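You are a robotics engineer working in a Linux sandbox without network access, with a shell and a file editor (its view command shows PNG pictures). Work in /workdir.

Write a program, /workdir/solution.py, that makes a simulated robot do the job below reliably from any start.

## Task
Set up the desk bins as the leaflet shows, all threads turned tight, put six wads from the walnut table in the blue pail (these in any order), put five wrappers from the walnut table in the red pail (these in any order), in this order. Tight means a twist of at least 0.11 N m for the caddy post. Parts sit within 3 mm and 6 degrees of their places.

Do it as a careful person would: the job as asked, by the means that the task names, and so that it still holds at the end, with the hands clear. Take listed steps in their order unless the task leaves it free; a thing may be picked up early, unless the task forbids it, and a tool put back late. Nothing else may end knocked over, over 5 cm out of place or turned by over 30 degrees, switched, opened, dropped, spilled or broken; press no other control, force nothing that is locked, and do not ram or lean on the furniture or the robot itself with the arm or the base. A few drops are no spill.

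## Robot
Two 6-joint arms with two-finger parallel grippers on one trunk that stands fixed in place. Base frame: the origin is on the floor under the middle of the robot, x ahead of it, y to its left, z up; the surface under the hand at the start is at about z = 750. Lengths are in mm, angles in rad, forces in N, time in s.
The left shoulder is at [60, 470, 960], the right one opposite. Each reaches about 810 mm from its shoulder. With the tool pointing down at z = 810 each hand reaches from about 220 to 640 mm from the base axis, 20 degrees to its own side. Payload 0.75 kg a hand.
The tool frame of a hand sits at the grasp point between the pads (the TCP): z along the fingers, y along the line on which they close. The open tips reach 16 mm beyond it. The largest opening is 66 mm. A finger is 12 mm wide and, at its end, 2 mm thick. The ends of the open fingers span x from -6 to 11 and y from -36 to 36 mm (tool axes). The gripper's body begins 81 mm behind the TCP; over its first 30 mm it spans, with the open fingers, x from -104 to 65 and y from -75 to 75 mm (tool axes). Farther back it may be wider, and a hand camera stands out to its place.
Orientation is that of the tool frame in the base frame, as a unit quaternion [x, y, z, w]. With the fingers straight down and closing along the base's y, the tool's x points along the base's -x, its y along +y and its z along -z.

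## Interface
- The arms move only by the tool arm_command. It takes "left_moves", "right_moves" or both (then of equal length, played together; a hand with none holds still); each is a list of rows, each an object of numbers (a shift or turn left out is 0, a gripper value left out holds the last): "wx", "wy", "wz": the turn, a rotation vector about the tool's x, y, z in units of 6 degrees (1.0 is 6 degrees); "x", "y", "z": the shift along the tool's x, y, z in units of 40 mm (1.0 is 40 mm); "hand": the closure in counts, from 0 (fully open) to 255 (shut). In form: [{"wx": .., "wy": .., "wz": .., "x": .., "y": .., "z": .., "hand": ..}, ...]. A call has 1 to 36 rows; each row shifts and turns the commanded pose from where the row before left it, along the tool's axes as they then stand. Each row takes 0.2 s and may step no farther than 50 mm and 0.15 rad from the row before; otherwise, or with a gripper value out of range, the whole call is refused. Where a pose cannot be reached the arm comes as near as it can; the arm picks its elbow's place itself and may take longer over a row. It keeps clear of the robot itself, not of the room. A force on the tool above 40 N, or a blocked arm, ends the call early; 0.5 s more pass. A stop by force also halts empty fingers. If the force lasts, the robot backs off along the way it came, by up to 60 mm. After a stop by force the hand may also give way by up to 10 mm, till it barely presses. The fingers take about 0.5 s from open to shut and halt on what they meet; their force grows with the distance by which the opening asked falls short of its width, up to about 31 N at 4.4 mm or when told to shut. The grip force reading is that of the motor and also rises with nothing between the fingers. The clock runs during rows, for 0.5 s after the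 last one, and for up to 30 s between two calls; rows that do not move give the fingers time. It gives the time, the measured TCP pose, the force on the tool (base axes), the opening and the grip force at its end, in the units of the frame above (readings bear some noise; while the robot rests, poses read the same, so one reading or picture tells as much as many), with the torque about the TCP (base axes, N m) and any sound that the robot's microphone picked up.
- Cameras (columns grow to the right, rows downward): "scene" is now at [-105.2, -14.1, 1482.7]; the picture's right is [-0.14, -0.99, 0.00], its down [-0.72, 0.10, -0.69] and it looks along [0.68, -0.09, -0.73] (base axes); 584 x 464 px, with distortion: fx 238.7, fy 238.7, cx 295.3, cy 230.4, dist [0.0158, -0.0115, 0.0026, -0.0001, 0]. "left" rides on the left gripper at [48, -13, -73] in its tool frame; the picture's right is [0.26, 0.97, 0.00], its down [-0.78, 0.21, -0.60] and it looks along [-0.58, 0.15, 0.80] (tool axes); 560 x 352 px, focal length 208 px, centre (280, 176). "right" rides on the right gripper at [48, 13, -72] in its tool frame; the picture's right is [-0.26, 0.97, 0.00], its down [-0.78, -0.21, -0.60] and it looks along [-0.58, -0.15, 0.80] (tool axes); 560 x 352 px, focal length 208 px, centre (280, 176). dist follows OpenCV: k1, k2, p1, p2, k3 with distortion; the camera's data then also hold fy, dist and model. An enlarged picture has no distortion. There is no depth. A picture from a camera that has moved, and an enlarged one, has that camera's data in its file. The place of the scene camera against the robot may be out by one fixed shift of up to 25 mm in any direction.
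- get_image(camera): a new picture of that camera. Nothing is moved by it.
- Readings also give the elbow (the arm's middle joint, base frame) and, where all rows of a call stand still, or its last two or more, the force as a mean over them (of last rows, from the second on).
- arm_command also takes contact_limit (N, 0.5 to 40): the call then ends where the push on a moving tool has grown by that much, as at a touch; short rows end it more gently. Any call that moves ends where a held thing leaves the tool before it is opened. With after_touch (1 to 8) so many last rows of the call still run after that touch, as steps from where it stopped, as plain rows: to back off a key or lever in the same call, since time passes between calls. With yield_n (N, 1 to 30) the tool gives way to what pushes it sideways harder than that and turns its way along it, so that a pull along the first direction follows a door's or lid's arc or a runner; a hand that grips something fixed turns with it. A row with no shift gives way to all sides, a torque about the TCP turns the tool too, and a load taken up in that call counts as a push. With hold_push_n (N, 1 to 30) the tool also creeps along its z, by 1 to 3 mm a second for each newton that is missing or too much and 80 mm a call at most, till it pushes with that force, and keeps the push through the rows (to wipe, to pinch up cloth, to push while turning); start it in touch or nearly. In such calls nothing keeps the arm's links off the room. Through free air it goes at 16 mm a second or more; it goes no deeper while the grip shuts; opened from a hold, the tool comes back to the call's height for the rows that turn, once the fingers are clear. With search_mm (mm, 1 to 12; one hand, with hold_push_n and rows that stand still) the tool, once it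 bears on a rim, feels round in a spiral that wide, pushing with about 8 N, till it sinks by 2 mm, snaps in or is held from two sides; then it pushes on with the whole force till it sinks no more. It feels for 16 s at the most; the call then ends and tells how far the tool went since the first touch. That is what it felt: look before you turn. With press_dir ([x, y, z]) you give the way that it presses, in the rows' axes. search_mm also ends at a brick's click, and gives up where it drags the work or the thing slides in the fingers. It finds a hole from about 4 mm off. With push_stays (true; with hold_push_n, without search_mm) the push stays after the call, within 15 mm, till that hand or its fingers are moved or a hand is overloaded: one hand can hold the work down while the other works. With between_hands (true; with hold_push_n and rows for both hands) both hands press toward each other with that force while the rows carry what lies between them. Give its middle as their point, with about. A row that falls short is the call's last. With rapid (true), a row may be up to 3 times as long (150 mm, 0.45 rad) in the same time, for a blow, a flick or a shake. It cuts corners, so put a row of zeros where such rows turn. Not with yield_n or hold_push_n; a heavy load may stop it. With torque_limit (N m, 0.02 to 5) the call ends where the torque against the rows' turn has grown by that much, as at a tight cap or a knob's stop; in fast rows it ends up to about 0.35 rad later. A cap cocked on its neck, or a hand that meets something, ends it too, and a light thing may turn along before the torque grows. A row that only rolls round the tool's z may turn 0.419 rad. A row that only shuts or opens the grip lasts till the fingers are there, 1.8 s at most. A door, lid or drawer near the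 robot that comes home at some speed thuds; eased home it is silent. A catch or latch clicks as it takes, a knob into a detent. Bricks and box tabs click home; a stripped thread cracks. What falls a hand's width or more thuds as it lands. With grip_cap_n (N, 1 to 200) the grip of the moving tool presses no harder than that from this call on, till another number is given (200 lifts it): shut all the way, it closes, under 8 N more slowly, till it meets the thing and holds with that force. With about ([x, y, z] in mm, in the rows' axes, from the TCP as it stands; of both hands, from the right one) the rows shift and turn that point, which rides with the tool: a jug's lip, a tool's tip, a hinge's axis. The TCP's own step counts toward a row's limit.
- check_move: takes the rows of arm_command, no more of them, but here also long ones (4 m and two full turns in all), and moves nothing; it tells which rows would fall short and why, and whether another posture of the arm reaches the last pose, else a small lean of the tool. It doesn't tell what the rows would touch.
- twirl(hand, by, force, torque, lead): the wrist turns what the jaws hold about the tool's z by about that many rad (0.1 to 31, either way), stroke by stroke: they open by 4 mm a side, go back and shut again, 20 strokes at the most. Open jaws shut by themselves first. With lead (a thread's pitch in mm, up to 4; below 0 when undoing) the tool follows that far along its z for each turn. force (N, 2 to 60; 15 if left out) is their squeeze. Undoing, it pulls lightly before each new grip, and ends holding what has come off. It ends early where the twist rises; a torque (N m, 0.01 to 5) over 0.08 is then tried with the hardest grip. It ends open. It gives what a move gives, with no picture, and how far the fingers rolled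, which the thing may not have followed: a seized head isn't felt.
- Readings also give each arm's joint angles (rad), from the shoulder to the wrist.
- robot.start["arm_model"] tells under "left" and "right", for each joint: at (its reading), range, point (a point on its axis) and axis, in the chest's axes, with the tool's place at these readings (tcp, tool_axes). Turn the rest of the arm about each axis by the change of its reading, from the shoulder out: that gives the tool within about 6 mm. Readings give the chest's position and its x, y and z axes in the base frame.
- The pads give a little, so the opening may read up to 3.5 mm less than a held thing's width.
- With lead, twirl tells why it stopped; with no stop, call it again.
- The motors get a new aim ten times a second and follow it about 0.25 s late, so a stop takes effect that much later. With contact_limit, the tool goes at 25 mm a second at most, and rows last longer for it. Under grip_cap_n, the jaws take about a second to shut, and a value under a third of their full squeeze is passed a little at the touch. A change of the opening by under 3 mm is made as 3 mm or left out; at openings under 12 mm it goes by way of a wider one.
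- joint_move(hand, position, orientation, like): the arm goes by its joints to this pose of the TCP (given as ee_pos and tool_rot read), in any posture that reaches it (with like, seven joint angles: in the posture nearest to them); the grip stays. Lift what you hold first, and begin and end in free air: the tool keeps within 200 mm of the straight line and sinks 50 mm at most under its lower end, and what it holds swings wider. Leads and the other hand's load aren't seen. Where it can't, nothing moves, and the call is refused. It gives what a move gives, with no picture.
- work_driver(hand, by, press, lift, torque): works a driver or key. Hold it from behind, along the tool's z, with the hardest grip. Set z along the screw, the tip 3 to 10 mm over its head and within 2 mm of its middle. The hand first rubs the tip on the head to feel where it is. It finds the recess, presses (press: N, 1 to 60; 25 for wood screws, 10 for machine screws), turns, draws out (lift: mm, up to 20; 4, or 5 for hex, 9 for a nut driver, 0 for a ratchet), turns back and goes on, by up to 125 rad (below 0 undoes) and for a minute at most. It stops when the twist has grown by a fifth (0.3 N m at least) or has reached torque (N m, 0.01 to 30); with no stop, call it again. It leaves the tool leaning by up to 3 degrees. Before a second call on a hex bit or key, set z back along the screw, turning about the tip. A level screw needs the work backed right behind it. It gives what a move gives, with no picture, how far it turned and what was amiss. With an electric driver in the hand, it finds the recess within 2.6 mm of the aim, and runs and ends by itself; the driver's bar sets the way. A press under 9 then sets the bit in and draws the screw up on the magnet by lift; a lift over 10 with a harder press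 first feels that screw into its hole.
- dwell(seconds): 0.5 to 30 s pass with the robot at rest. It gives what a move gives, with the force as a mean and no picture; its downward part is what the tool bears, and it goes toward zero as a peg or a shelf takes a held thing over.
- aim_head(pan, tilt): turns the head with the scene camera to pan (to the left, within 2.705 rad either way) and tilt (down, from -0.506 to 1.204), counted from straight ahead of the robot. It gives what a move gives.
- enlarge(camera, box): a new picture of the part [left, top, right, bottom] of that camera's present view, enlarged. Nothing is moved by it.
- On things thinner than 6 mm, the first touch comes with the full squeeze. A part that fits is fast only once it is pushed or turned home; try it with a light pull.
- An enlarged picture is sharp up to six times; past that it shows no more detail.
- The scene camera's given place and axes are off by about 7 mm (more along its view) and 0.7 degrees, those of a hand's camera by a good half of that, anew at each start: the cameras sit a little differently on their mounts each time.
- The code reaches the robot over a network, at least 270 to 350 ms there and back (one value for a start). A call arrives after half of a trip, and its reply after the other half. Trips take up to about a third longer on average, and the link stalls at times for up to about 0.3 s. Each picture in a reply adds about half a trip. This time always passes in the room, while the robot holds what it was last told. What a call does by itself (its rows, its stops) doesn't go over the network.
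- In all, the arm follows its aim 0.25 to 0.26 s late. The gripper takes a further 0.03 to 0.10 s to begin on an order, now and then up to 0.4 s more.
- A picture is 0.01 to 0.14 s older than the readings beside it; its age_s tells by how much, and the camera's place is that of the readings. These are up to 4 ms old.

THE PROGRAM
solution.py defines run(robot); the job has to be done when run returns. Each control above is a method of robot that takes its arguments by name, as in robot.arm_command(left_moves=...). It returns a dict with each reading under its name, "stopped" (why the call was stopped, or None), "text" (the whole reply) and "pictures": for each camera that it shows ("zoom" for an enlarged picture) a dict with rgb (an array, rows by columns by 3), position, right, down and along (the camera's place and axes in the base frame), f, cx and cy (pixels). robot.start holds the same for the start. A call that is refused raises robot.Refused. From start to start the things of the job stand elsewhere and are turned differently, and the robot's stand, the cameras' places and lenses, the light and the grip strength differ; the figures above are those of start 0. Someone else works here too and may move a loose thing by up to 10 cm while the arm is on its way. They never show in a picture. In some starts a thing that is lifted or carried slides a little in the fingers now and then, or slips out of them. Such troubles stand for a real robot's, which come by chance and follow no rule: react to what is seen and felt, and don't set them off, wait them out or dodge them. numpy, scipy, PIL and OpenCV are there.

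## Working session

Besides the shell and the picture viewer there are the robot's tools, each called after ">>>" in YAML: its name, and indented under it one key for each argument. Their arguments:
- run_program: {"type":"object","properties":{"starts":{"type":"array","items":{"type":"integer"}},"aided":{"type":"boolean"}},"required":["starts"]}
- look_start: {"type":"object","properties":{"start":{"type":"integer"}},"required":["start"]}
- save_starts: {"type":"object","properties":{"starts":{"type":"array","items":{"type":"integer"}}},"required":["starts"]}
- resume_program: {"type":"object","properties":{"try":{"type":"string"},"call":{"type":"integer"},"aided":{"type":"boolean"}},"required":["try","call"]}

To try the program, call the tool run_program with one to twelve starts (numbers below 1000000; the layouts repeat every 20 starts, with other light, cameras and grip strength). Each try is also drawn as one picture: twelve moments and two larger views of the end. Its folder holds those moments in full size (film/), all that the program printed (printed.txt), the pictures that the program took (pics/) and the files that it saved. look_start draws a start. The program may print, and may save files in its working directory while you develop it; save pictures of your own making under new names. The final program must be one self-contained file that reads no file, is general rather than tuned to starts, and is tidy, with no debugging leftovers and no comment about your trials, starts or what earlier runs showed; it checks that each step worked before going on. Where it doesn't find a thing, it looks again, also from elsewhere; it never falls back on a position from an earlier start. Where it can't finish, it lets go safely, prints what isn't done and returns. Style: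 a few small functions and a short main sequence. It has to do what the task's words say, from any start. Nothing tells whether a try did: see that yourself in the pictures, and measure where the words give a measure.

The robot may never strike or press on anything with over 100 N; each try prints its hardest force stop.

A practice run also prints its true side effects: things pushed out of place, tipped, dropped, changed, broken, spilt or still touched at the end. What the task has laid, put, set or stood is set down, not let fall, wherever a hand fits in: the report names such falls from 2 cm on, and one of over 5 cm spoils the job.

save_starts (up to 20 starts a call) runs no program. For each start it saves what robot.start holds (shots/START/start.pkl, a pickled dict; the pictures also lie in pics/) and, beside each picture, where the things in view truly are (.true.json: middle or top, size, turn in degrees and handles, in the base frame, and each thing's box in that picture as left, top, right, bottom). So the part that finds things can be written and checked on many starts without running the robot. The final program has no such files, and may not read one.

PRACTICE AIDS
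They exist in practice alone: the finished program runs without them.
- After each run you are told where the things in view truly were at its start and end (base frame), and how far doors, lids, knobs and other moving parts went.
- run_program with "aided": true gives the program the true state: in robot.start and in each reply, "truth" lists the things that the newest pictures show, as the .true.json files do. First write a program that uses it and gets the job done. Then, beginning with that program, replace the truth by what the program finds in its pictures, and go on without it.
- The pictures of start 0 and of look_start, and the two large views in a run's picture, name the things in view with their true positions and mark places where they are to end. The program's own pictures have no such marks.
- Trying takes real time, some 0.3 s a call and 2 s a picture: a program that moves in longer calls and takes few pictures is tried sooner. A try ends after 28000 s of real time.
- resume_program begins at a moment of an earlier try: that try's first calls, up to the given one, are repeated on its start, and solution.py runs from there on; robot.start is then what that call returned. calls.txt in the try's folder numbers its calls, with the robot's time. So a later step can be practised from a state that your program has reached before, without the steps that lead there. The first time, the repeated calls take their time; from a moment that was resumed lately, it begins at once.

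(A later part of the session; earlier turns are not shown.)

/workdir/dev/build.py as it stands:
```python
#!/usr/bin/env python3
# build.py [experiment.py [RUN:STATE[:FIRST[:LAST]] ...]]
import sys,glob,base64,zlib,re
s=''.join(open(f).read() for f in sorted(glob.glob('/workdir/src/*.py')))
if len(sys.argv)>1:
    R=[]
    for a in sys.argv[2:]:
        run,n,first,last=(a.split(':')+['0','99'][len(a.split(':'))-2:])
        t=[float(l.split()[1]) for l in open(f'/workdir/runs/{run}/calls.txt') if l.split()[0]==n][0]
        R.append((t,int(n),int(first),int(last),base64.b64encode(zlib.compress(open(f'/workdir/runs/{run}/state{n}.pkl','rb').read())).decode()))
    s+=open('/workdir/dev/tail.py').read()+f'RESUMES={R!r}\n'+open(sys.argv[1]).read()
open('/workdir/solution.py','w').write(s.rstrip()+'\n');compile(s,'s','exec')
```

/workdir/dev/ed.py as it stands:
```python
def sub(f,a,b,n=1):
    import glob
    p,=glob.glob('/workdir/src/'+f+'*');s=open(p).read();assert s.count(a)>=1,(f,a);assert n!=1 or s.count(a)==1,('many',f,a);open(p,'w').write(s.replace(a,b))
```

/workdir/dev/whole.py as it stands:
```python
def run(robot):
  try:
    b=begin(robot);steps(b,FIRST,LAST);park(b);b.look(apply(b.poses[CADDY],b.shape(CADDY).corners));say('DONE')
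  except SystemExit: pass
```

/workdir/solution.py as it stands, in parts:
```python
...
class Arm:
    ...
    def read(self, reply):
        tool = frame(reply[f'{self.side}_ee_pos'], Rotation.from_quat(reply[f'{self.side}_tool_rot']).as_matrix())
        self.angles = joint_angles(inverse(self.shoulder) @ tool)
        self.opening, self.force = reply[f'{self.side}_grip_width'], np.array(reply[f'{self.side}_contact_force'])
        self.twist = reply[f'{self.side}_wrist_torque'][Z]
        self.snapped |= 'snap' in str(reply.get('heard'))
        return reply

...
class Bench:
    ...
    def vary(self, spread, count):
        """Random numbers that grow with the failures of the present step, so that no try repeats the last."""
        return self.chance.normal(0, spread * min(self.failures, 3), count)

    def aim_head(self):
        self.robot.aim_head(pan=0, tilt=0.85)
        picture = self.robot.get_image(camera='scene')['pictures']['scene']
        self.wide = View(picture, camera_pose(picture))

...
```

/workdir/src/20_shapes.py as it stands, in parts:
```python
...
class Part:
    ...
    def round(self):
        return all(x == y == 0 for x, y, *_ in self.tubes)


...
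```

```bash
cd /workdir && cat dev/pic.py; grep -n "def get_ready" -A28 src/*.py; grep -n "def look_round" -A14 src/*.py;  grep -n "def park" -A14 src/*.py; ls runs/101_start237/pics | head -14; W=780 python3 dev/pic.py 101_start237:7,8,9,10 2; cp /tmp/m.png /tmp/m237.png
```

```text
#!/usr/bin/env python3
# pic.py RUN:CALL ... [cols]  -> /tmp/m.png of the enlarged pictures (or fit overlays with f prefix) of these calls
import sys,glob,cv2,numpy as np,os
ims=[];cols=3;W=int(os.environ.get('W',480))
for a in sys.argv[1:]:
    if ':' not in a: cols=int(a);continue
    run,cs=a.split(':')
    for c in cs.split(','):
        if c[0]=='f':
            L=[cv2.imread(f) for f in sorted(glob.glob(f'/workdir/runs/{run}/fit{int(c[1:]):04d}_*.jpg'))]
        else:
            calls=[int(l.split()[0]) for l in open(f'/workdir/runs/{run}/calls.txt') if 'enlarge' in l]
            P=sorted(glob.glob(f'/workdir/runs/{run}/pics/*_zoom.png'),key=lambda f:int(os.path.basename(f).split('_')[0]))
            calls=calls[len(calls)-len(P):]
            L=[(255*(cv2.imread(P[calls.index(int(c))])/255.)**.75).astype(np.uint8)]
        for im in L:
            im=cv2.resize(im,(W,int(W*im.shape[0]/im.shape[1])),interpolation=cv2.INTER_AREA);cv2.putText(im,c,(4,16),0,.55,(0,255,0),2);ims.append(im)
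h=max(i.shape[0] for i in ims);cols=min(cols,len(ims));M=np.zeros((-(-len(ims)//cols)*h,cols*W,3),np.uint8)
for k,i in enumerate(ims): M[k//cols*h:k//cols*h+i.shape[0],k%cols*W:k%cols*W+W]=i
if os.path.exists('/tmp/m.png'): os.remove('/tmp/m.png')
cv2.imwrite('/tmp/m.png',M)
src/60_routes.py:196:def get_ready(bench):
src/60_routes.py-197-    for arm in bench.arms:
src/60_routes.py-198-        start = arm.pose
src/60_routes.py-199-        arm.follow(np.vstack([arm.line(start, slide(z=max(1040 - start[2, 3], 0)) @ start), arm.home]))
src/60_routes.py-200-        arm.rest_at(arm.home)
src/60_routes.py-201-    bench.aim_head()
src/60_routes.py-202-    seen = bench.find_caddy(bench.overview(), FREE)
src/60_routes.py-203-    bench.place_caddy(seen)
src/60_routes.py-204-    bench.wide.pose = bench.poses[CADDY] @ inverse(seen) @ bench.wide.pose
src/60_routes.py-205-    bench.survey()
src/60_routes.py-206-    for arm in bench.arms:
src/60_routes.py-207-        arm.find_fingers()
src/60_routes.py-208-
src/60_routes.py-209-
src/60_routes.py-210-def calibrate_arms(bench, sightings, margin):
src/60_routes.py-211-    """Calibrates both arms; what they then share of an offset is the scene camera's, and is taken out of all that is known."""
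src/60_routes.py-212-    for arm in bench.arms:
src/60_routes.py-213-        calibrate(bench, arm, sightings, margin)
src/60_routes.py-214-    offset = (bench.left.error[6:8] + bench.right.error[6:8]) / 2
src/60_routes.py-215-    back = slide(*-offset)
src/60_routes.py-216-    bench.wide.pose, bench.leaflet = back @ bench.wide.pose, bench.leaflet - offset
src/60_routes.py-217-    bench.poses = {part: back @ pose for part, pose in bench.poses.items()}
src/60_routes.py-218-    for arm in bench.arms:
src/60_routes.py-219-        arm.error[6:8] -= offset
src/60_routes.py-220-        arm.sightings = [(angles, seen, back @ true) for angles, seen, true in arm.sightings]
src/60_routes.py-221-
src/60_routes.py-222-
src/60_routes.py:111:def look_round(bench):
src/60_routes.py-112-    park(bench)
src/60_routes.py-113-    bench.survey()
src/60_routes.py-114-
src/60_routes.py-115-
src/60_routes.py-116-def views_onto(bench, arm, place, most_slant, ranges, margin):
src/60_routes.py-117-    """Joint angles, drawn at random, that show this place to the hand's camera."""
src/60_routes.py-118-    bearing, slant, roll, away = bench.chance.uniform(
src/60_routes.py-119-        (-np.pi, 0, -np.pi, ranges[0]), (np.pi, most_slant, np.pi, ranges[1]), (2500, 4)).T
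src/60_routes.py-120-    tools = (place @ spin(Z, bearing) @ spin(Y, slant) @ slide(z=away) @ DOWN @ spin(Z, roll)
src/60_routes.py-121-             @ spin(Y, 20 * DEG) @ slide(*-arm.mount[:3, 3]))
src/60_routes.py-122-    angles = arm.angles_for(tools)
src/60_routes.py-123-    good = (leeway(angles) > 0.1) & (abs(angles[:, 3]) < 1.3) & (tools[:, 2, 2] < -0.5) & (tools[:, 1, 3] * arm.sign > -200)
src/60_routes.py-124-    angles = angles[good][:300]
src/60_routes.py-125-    return angles[bench.room().clearance(arm, angles, 66, enough=margin + 1) > margin]
src/60_routes.py:97:def park(bench, but=None):
src/60_routes.py-98-    """Takes the empty hands out of the scene camera's sight."""
src/60_routes.py-99-    for arm in bench.arms:
src/60_routes.py-100-        if arm is not but and not arm.load and abs(arm.home - arm.angles).max() > 0.05:
src/60_routes.py-101-            travel(bench, arm, arm.home)
src/60_routes.py-102-            arm.rest_at(arm.home)
src/60_routes.py-103-
src/60_routes.py-104-
src/60_routes.py-105-# ---------------------------------------------------------------- looking about
src/60_routes.py-106-
src/60_routes.py-107-LOOKOUTS = on_table(*np.transpose([(520, 0), (340, 290), (340, -290), (600, 280), (600, -280),
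src/60_routes.py-108-                                   (360, 540), (360, -540), (620, 540), (620, -540)]))
src/60_routes.py-109-
src/60_routes.py-110-
src/60_routes.py-111-def look_round(bench):
000_left.json
000_left.png
000_right.json
000_right.png
000_scene.json
000_scene.png
007_scene.json
007_scene.png
008_zoom.json
008_zoom.png
009_zoom.json
009_zoom.png
010_zoom.json
010_zoom.png
```

View /tmp/tables101.png

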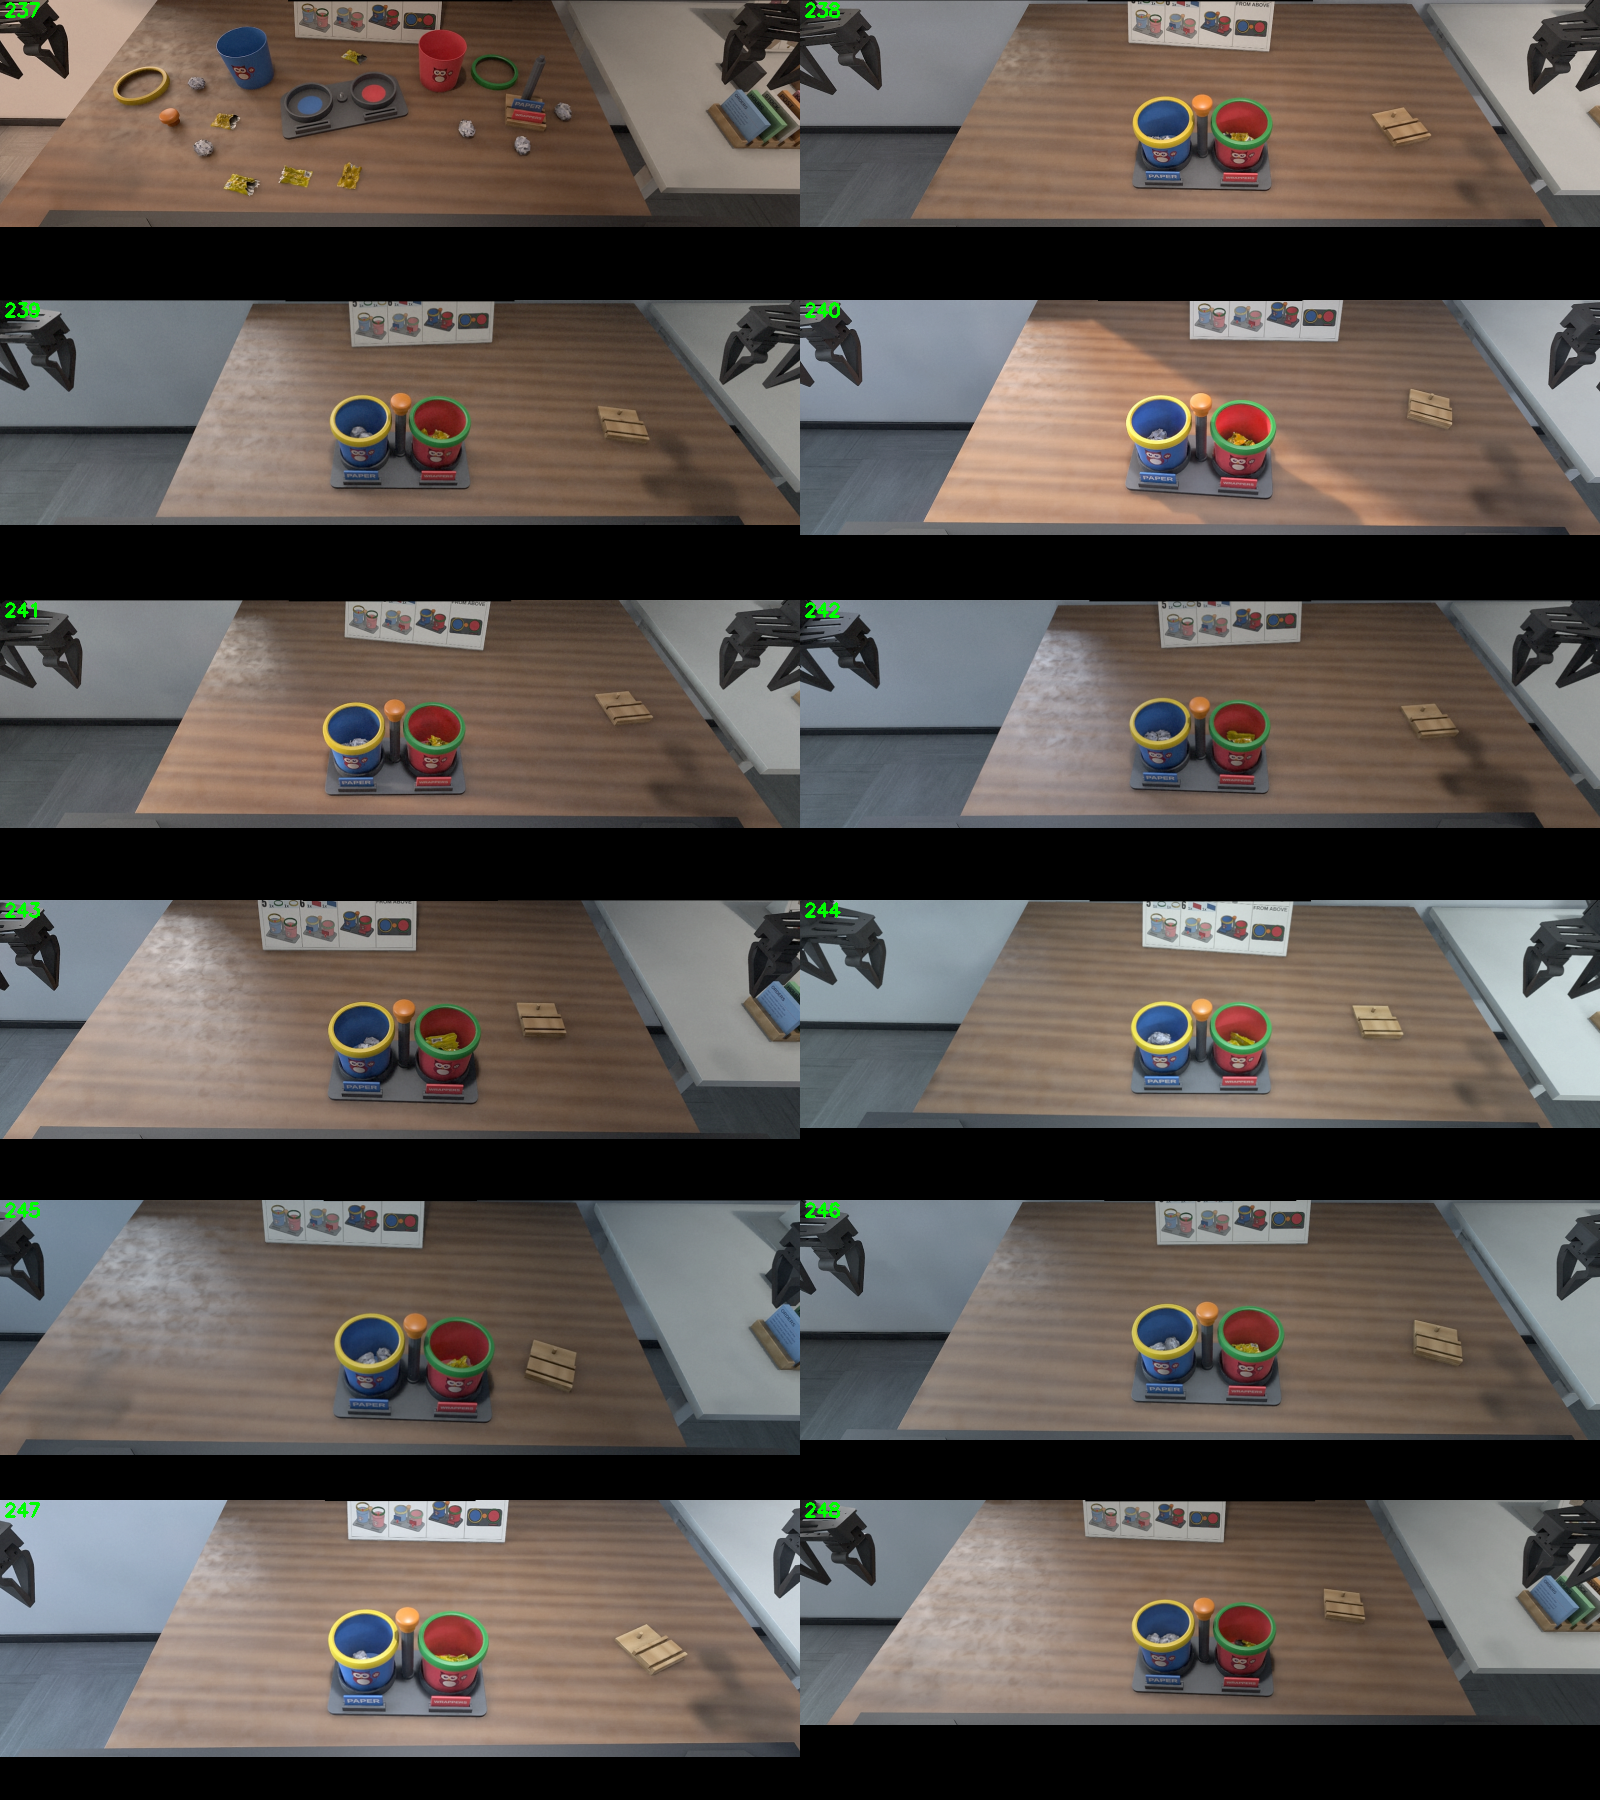

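View /tmp/m237.png

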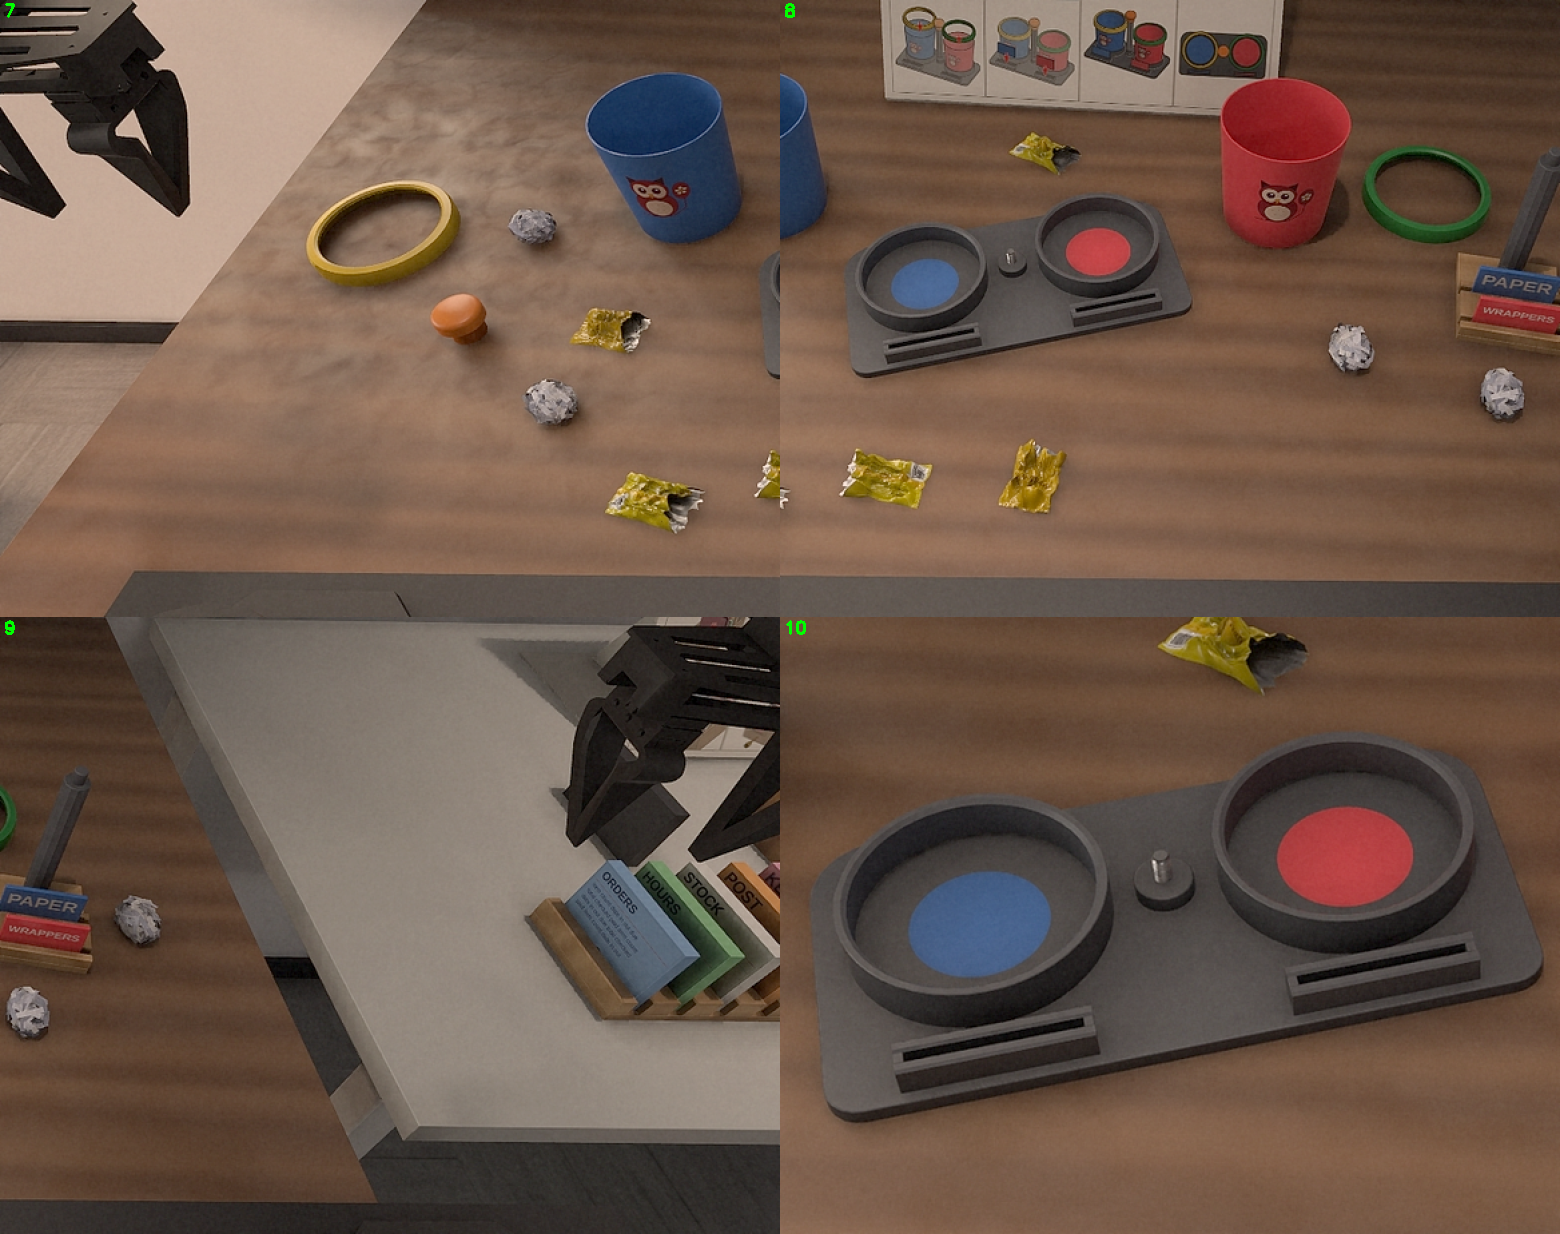

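```bash
cd /workdir && cat dev/pdata.py | head -70; grep -n "def hide" -A22 src/40_arm.py; grep -n "'grey'\|'lit'" src/*.py | cut -c1-150; cat > /tmp/w.py <<'E'
import cv2,numpy as np,glob
def warm(f):
    rgb=cv2.GaussianBlur(cv2.imread(f)[...,::-1].astype(np.float32),(0,0),.9)
    return (rgb[...,0]-rgb[...,2]-1)/(rgb.max(2)+.01),rgb
w,rgb=warm('runs/101_start237/pics/011_zoom.png');print(w.shape)
h,W=w.shape
for n,(x,y) in dict(plate=(.5,.62),plate2=(.1,.7),wall=(.25,.63),rim=(.25,.6),well=(.75,.28),table=(.5,.9),table2=(.2,.1)).items():
    print(n,np.median(w[int(y*h)-3:int(y*h)+3,int(x*W)-3:int(x*W)+3]).round(3),rgb[int(y*h),int(x*W)].round())
w,rgb=warm('runs/101_start237/pics/008_zoom.png');h,W=w.shape
for n,(x,y) in dict(black=(.2,.2),black2=(.1,.05),black3=(.04,.27)).items():
    print(n,np.median(w[int(y*h)-3:int(y*h)+3,int(x*W)-3:int(x*W)+3]).round(3),rgb[int(y*h),int(x*W)].round())
E
python3 /tmp/w.py
```

```text
import sys,glob,re,os,pickle,numpy as np,cv2
os.chdir('/tmp');sys.path.insert(0,'/workdir');import solution as S;os.chdir('/workdir')
class U(pickle.Unpickler):
    def persistent_load(s,i): return S.NAMES[i[1]] if i[0]=='n' else None if i[0]=='r' else S.scrap(i[1])
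def state(run,n):
    d=U(open(f'runs/{run}/state{n}.pkl','rb')).load();b=S.Bench.__new__(S.Bench);arms=[]
    for x in d.pop('arms'):
        a=S.Arm.__new__(S.Arm);vars(a).update(x);arms.append(a)
    vars(b).update(d);b.left,b.right=b.arms=tuple(arms);return b
def pic(run,c):
    calls=[int(l.split()[0]) for l in open(f'runs/{run}/calls.txt') if 'enlarge' in l]
    P=sorted(glob.glob(f'runs/{run}/pics/*_zoom.png'),key=lambda f:int(os.path.basename(f).split('_')[0]))
    calls=calls[len(calls)-len(P):]
    return cv2.imread(P[calls.index(c)])[:,:,::-1].copy()
def views(run,n):
    V,guess,a,k=pickle.load(open(f'runs/{run}/fit{n:04d}.pkl','rb'));out=[]
    for j,(pose,f,c,h) in enumerate(V):
        v=S.View(dict(rgb=pic(run,n-len(V)+1+j),f=f,cx=c[0]+.5,cy=c[1]+.5),pose);v.hidden=cv2.imdecode(h,0);out.append(v)
    return out,guess
def posts(pats):
    for f in sorted(sum((glob.glob(f'runs/{p}*/trace.txt') for p in pats),[])):
        T=open(f).read();run=f.split('/')[1]
        m=re.search(r'checkpoint calibrate the arms finely (\d+)',T)
        if not m: continue
        b=state(run,m[1]);T=T[m.end():T.find('STEP set the caddy')]
        if 'put_in right' not in T: continue
        T=T[T.index('put_in right'):]
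        ns=sorted({int(x) for x in re.findall(r'\[(\d+)\]\s+fit post',T)});res=re.findall(r'is_down post (\w+) ',T)
        yield run,b,ns,res
class Q: n=0;truth=None
S.SPY=Q;S.log=lambda *a:None
import json
def picture(run,c):
    calls=[int(l.split()[0]) for l in open(f'runs/{run}/calls.txt') if 'enlarge' in l]
    P=sorted(glob.glob(f'runs/{run}/pics/*_zoom.png'),key=lambda f:int(os.path.basename(f).split('_')[0]))
    f=P[calls[len(calls)-len(P):].index(c)];j=json.load(open(f[:-3]+'json'));j['rgb']=cv2.imread(f)[:,:,::-1].copy();return j
def handview(run,c,arm,opening=66):
    p=picture(run,c);arm.opening=opening
    arm.angles=S.joint_angles(S.inverse(arm.shoulder)@S.camera_pose(p)@S.inverse(arm.given_mount))
    return arm.hide(S.View(p,arm.pose@S.nudged(arm.mount,arm.error[11:])))
def overview(run,b,c):
    """c: call of the first tile"""
    return S.View(S.stitch([picture(run,c+k) for k in range(3)]),b.wide['pose'])
222:    def hide(self, view, whole_arm=False):
223-        """Marks where the fingers, or all of the arm, stand in a view."""
224-        for side in (1, -1):
225-            fingers = finger_points(self.opening - 1.6, side, (16, -20, -48)) * [1.1, 1.04, 1.03]
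226-            view.cover(apply(self.pose, fingers), view.hidden)
227-        if whole_arm:
228-            frames = self.true_frames(self.angles)
229-            for pose, box in [(frames[-1], box) for box in HAND_BOXES] + [(frames[2], ((-42, 42), (-42, 42), (0, FOREARM + 40)))]:
230-                view.cover(apply(pose, block(*box)), view.hidden)
231-        return view
232-
233-    def mount_in(self, picture):
234-        """The camera's pose in the tool's frame, by this picture and the last reading."""
235-        return inverse(self.shoulder @ joint_frames(self.angles)[-1]) @ camera_pose(picture)
236-
237-    def look(self, points):
238-        """An enlarged view of these points from the hand's camera, whose pose gives the angles without the readings' noise."""
239-        picture = zoom(self.robot, self.side, self.wide, self.wide.project(apply(inverse(self.pose), points)))
240-        self.looks += 1
241-        self.given_mount = nudged(self.given_mount, change_between(self.given_mount, self.mount_in(picture)) / self.looks)
242-        self.angles = joint_angles(inverse(self.shoulder) @ camera_pose(picture) @ inverse(self.given_mount))
243-        return self.hide(View(picture, self.pose @ nudged(self.mount, self.error[11:])))
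244-
src/20_shapes.py:8:    The colour 'lit' stands for a grey top that is lighter than the wall below its edge;
src/20_shapes.py:59:    return [Piece('grey', corners), Piece('lit', corners[corners[:, 2] == corners[:, 2].max()], window=corners)]
src/20_shapes.py:104:POST = Part('post', [Piece('grey', lathe((10.9, 0), (10.9, 139))), Piece('grey', lathe((6, 139), (6, 151)))],
src/30_vision.py:38:            elif colour in ('grey', 'lit'):  # no warmer than the robot's own black
src/30_vision.py:60:        for piece in (piece for piece in part.pieces if piece.colour != 'lit'):
src/30_vision.py:119:    slope = steps.mean(2) if colour == 'lit' else np.linalg.norm(steps, axis=2)
src/30_vision.py:120:    apart = 1 if colour == 'lit' else 1 - 0.8 * inside[:, 12:]
(462, 584)
plate 0.12 [64. 58. 55.]
plate2 0.141 [71. 64. 59.]
wall 0.055 [16. 15. 14.]
rim 0.097 [66. 62. 60.]
well 0.104 [41. 37. 36.]
table 0.505 [99. 67. 49.]
table2 0.533 [73. 48. 33.]
black 0.272 [15. 12.  9.]
black2 0.247 [74. 64. 56.]
black3 0.332 [12.  9.  7.]
```

```bash
cd /workdir && cat > /tmp/w2.py <<'E'
import cv2,numpy as np,glob,os
R=[]
for d in sorted(glob.glob('runs/09[0-9]_start*')+glob.glob('runs/10[0-9]_start*')+glob.glob('runs/08[0-9]_start*')):
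    P=sorted(glob.glob(d+'/pics/0[01]?_zoom.png'))
    if len(P)<4 or not P[3].endswith('011_zoom.png'): continue
    rgb=cv2.GaussianBlur(cv2.imread(P[3])[...,::-1].astype(np.float32),(0,0),.9);hsv=cv2.cvtColor(rgb,cv2.COLOR_RGB2HSV)
    w=(rgb[...,0]-rgb[...,2]-1)/(rgb.max(2)+.01);h,W=w.shape
    mid=w[int(h*.42):int(h*.6),int(W*.42):int(W*.58)]
    hue=hsv[...,0];wood=(hue>12)&(hue<36)&(hsv[...,1]<0.7)
    bord=np.r_[w[:30].ravel(),w[-30:].ravel()]
    R.append((np.median(mid),np.percentile(bord,10),np.median(bord),np.percentile(w[wood],75) if wood.any() else 0,d[5:]))
R.sort()
print(len(R))
for r in R[:6]+R[len(R)//2-2:len(R)//2+2]+R[-22:]: print('caddy %.2f table p10 %.2f med %.2f woodp75 %.2f %s'%r)
A=np.array([r[:4] for r in R]);print('gap woodp75-caddy',np.percentile(A[:,3]-A[:,0],[0,5,50,95,100]).round(2),'woodp75-p10',np.percentile(A[:,3]-A[:,1],[0,5,50,95,100]).round(2),'wood',np.percentile(A[:,3],[0,5,25,50,75,95,100]).round(2))
E
python3 /tmp/w2.py
```

```text
143
caddy -0.33 table p10 -0.19 med 0.18 woodp75 0.25 100_start227
caddy -0.26 table p10 0.10 med 0.28 woodp75 0.31 100_start233
caddy -0.24 table p10 -0.14 med 0.26 woodp75 0.34 086_start132
caddy -0.23 table p10 -0.17 med 0.30 woodp75 0.36 095_start201
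caddy -0.23 table p10 -0.22 med 0.30 woodp75 0.37 086_start143
caddy -0.23 table p10 -0.08 med 0.27 woodp75 0.33 099_start220
caddy -0.14 table p10 0.36 med 0.40 woodp75 0.42 086_start142
caddy -0.14 table p10 0.05 med 0.38 woodp75 0.41 086_start139
caddy -0.14 table p10 -0.01 med 0.30 woodp75 0.39 100_start236
caddy -0.14 table p10 0.21 med 0.39 woodp75 0.42 095_start199
caddy -0.07 table p10 0.34 med 0.40 woodp75 0.42 099_start217
caddy -0.07 table p10 0.28 med 0.43 woodp75 0.45 087_start149
caddy -0.07 table p10 0.29 med 0.38 woodp75 0.42 090_start168
caddy -0.07 table p10 0.05 med 0.36 woodp75 0.43 095_start195
caddy -0.07 table p10 0.05 med 0.36 woodp75 0.43 097_start195
caddy -0.07 table p10 0.30 med 0.39 woodp75 0.43 082_start125
caddy -0.06 table p10 0.10 med 0.40 woodp75 0.45 093_start187
caddy -0.06 table p10 0.08 med 0.40 woodp75 0.45 092_start176
caddy -0.05 table p10 0.34 med 0.43 woodp75 0.45 081_start113
caddy -0.05 table p10 0.12 med 0.39 woodp75 0.46 087_start158
caddy -0.05 table p10 0.12 med 0.39 woodp75 0.46 090_start158
caddy -0.04 table p10 0.07 med 0.11 woodp75 0.45 095_start194
caddy -0.03 table p10 0.11 med 0.41 woodp75 0.47 093_start190
caddy -0.03 table p10 0.08 med 0.15 woodp75 0.44 081_start124
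caddy -0.02 table p10 0.09 med 0.43 woodp75 0.49 092_start178
caddy -0.02 table p10 0.15 med 0.45 woodp75 0.47 081_start109
caddy -0.01 table p10 0.10 med 0.13 woodp75 0.47 093_start184
caddy -0.01 table p10 0.12 med 0.43 woodp75 0.48 101_start238
caddy -0.00 table p10 0.12 med 0.43 woodp75 0.47 086_start140
caddy 0.01 table p10 0.43 med 0.47 woodp75 0.48 082_start126
caddy 0.02 table p10 0.12 med 0.41 woodp75 0.48 097_start212
caddy 0.12 table p10 0.48 med 0.52 woodp75 0.53 101_start237
gap woodp75-caddy [0.42 0.49 0.55 0.58 0.69] woodp75-p10 [0.04 0.05 0.38 0.53 0.59] wood [0.25 0.34 0.37 0.41 0.43 0.47 0.53]
```

```bash
cd /workdir && cp solution.py /workdir/dev/final101.py && sed -n 33,46p src/30_vision.py && cat > /tmp/e.py <<'E'
exec(open('dev/ed.py').read())
sub('30',"""  # no warmer than the robot's own black
                warmth = (self.rgb[..., 0] - self.rgb[..., 2] - 1) / (value + 0.01)
                mask = (saturation < 0.42) & (warmth < np.clip(np.median(np.r_[warmth[self.hidden > 0], 0]), 0.08, 0.3))
""","""  # no warmer than the robot's own black, or much cooler than the wood
                warmth = (self.rgb[..., 0] - self.rgb[..., 2] - 1) / (value + 0.01)
                wooden = (abs(hue - 24) < 12) & (saturation > 0.3) & (saturation < 0.62)
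                black, wood = (np.median(np.r_[warmth[where], 0]) for where in (self.hidden > 0, wooden))
                mask = (saturation < 0.42) & (warmth < np.clip(max(black, wood - 0.33), 0.08, 0.3))
""")
sub('50',"""        self.robot.aim_head(pan=0, tilt=0.85)
""","""        pan, tilt = self.vary(0.01, 2).tolist()
        self.robot.aim_head(pan=pan, tilt=0.85 + tilt)
""")
E
python3 /tmp/e.py && python3 dev/build.py dev/whole.py && grep -n "aim_head" solution.py | cut -c1-140
```

```text
    def mask(self, colour):
        if colour not in self.masks:
            hue, saturation, value = cv2.split(self.hsv)
            if colour == 'any':
                mask = value >= 0
            elif colour in ('grey', 'lit'):  # no warmer than the robot's own black
                warmth = (self.rgb[..., 0] - self.rgb[..., 2] - 1) / (value + 0.01)
                mask = (saturation < 0.42) & (warmth < np.clip(np.median(np.r_[warmth[self.hidden > 0], 0]), 0.08, 0.3))
            else:
                mask = (value > 14) & np.any([(abs((hue - middle + 180) % 360 - 180) < spread) & (saturation > least)
                                              for middle, spread, least in HUES[colour]], 0)
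            self.masks[colour] = (mask & (self.hidden == 0)).astype(np.uint8)
        return self.masks[colour]

863:    def aim_head(self):
865:        self.robot.aim_head(pan=pan, tilt=0.85 + tilt)
1194:    bench.aim_head()
```

>>> run_program:
  starts: [237]
  aided: false

```text
start 237: the program ran to its end; ended at 1487 s after 844 calls; force stops 0; side effects: none; picture: runs/102_start237/film.png
truly, at the start (base frame, mm): bin caddy middle [499.0, 137.0, 765.0], turned -75.0 degrees; blue pail middle [595.0, 380.0, 810.0], turned -86.0 degrees; blue sign middle [477.0, -309.0, 779.0], turned -101.0 degrees; red pail middle [595.0, -105.0, 810.0], turned -90.0 degrees; red sign middle [442.0, -302.0, 779.0], turned -101.0 degrees; caddy post middle [511.0, -315.0, 834.0], turned 79.0 degrees; carrying knob middle [439.0, 532.0, 767.0], turned 95.0 degrees; yellow pail ring middle [553.0, 655.0, 758.0], turned 162.0 degrees; green pail ring middle [620.0, -258.0, 758.0], turned -91.0 degrees; wad middle [477.0, -402.0, 763.0], turned -172.0 degrees; wad middle [422.0, -160.0, 762.0], turned 4.0 degrees; wad middle [376.0, -280.0, 763.0], turned 178.0 degrees; wad middle [559.0, 518.0, 762.0], turned 61.0 degrees; wad middle [360.0, 429.0, 763.0], turned -124.0 degrees; wrapper middle [442.0, 410.0, 760.0], turned -102.0 degrees; red pail top [595.0, -105.0, 754.0], turned -90.0 degrees
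truly, at the end (base frame, mm): bin caddy middle [342.0, -7.0, 765.0], turned -90.0 degrees; blue pail middle [355.0, 75.0, 818.0], turned -91.0 degrees; blue sign middle [281.0, 73.0, 779.0], turned -90.0 degrees; red pail middle [355.0, -86.0, 818.0], turned -90.0 degrees; red sign middle [281.0, -86.0, 779.0], turned -90.0 degrees; caddy post middle [356.0, -7.0, 842.0], turned -31.0 degrees; carrying knob middle [356.0, -7.0, 923.0], turned -25.0 degrees; yellow pail ring middle [355.0, 75.0, 874.0], turned 36.0 degrees; green pail ring middle [355.0, -86.0, 874.0], turned -61.0 degrees; wad middle [362.0, 85.0, 801.0], turned 149.0 degrees; wad middle [352.0, 75.0, 775.0], turned 149.0 degrees; wad middle [380.0, 95.0, 778.0], turned -49.0 degrees; wad middle [385.0, 59.0, 784.0], turned -128.0 degrees; red pail top [355.0, -86.0, 762.0], turned -90.0 degrees; wrapper middle [386.0, -72.0, 777.0], turned -70.0 degrees; wrapper middle [363.0, -70.0, 784.0], turned -75.0 degrees
[844] DONE
```

```bash
cd /workdir && python3 dev/build.py && python3 -m py_compile solution.py && awk 'length>132' solution.py | wc -l && diff dev/final101.py solution.py; python3 - <<'E'
import ast,re
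s=open('solution.py').read();t=ast.parse(s)
names=set()
for n in ast.walk(t):
    if isinstance(n,(ast.FunctionDef,ast.ClassDef)): names.add(n.name)
for n in t.body:
    if isinstance(n,ast.Assign):
        names|={x.id for tg in n.targets for x in ast.walk(tg) if isinstance(x,ast.Name)}
print('unused:',[n for n in names if len(re.findall(r'\b'+n+r'\b',s))<2])
print('longest:',sorted(((n.end_lineno-n.lineno+1,n.name) for n in ast.walk(t) if isinstance(n,ast.FunctionDef)),reverse=True)[:6])
E
grep -n "print(\|open(\|truth\|pickle\|imwrite\|sleep" solution.py | cut -c1-150; grep -n -i "trial\|earlier run\|start [0-9]\|debug\|todo" solution.py | cut -c1-150; grep -ci "trouble\|retry" runs/102_start237/trace.txt; grep -i "trouble" runs/102_start237/trace.txt | cut -c1-160 | head
```

```text
0
271c271
<             elif colour in ('grey', 'lit'):  # no warmer than the robot's own black
---
>             elif colour in ('grey', 'lit'):  # no warmer than the robot's own black, or much cooler than the wood
273c273,275
<                 mask = (saturation < 0.42) & (warmth < np.clip(np.median(np.r_[warmth[self.hidden > 0], 0]), 0.08, 0.3))
---
>                 wooden = (abs(hue - 24) < 12) & (saturation > 0.3) & (saturation < 0.62)
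>                 black, wood = (np.median(np.r_[warmth[where], 0]) for where in (self.hidden > 0, wooden))
>                 mask = (saturation < 0.42) & (warmth < np.clip(max(black, wood - 0.33), 0.08, 0.3))
862c864,865
<         self.robot.aim_head(pan=0, tilt=0.85)
---
>         pan, tilt = self.vary(0.01, 2).tolist()
>         self.robot.aim_head(pan=pan, tilt=0.85 + tilt)
unused: ['run']
longest: [(33, 'fit'), (24, 'rake_free'), (24, 'outline'), (22, 'find'), (21, 'route'), (21, 'locate_load')]
2164:                print(f'Not done: a {name} lies where no hand gets at it')
2245:            print(f'Stopped, as {trouble}. Not done:', '; '.join(name for name, *_ in STEPS[number:]))
0
```

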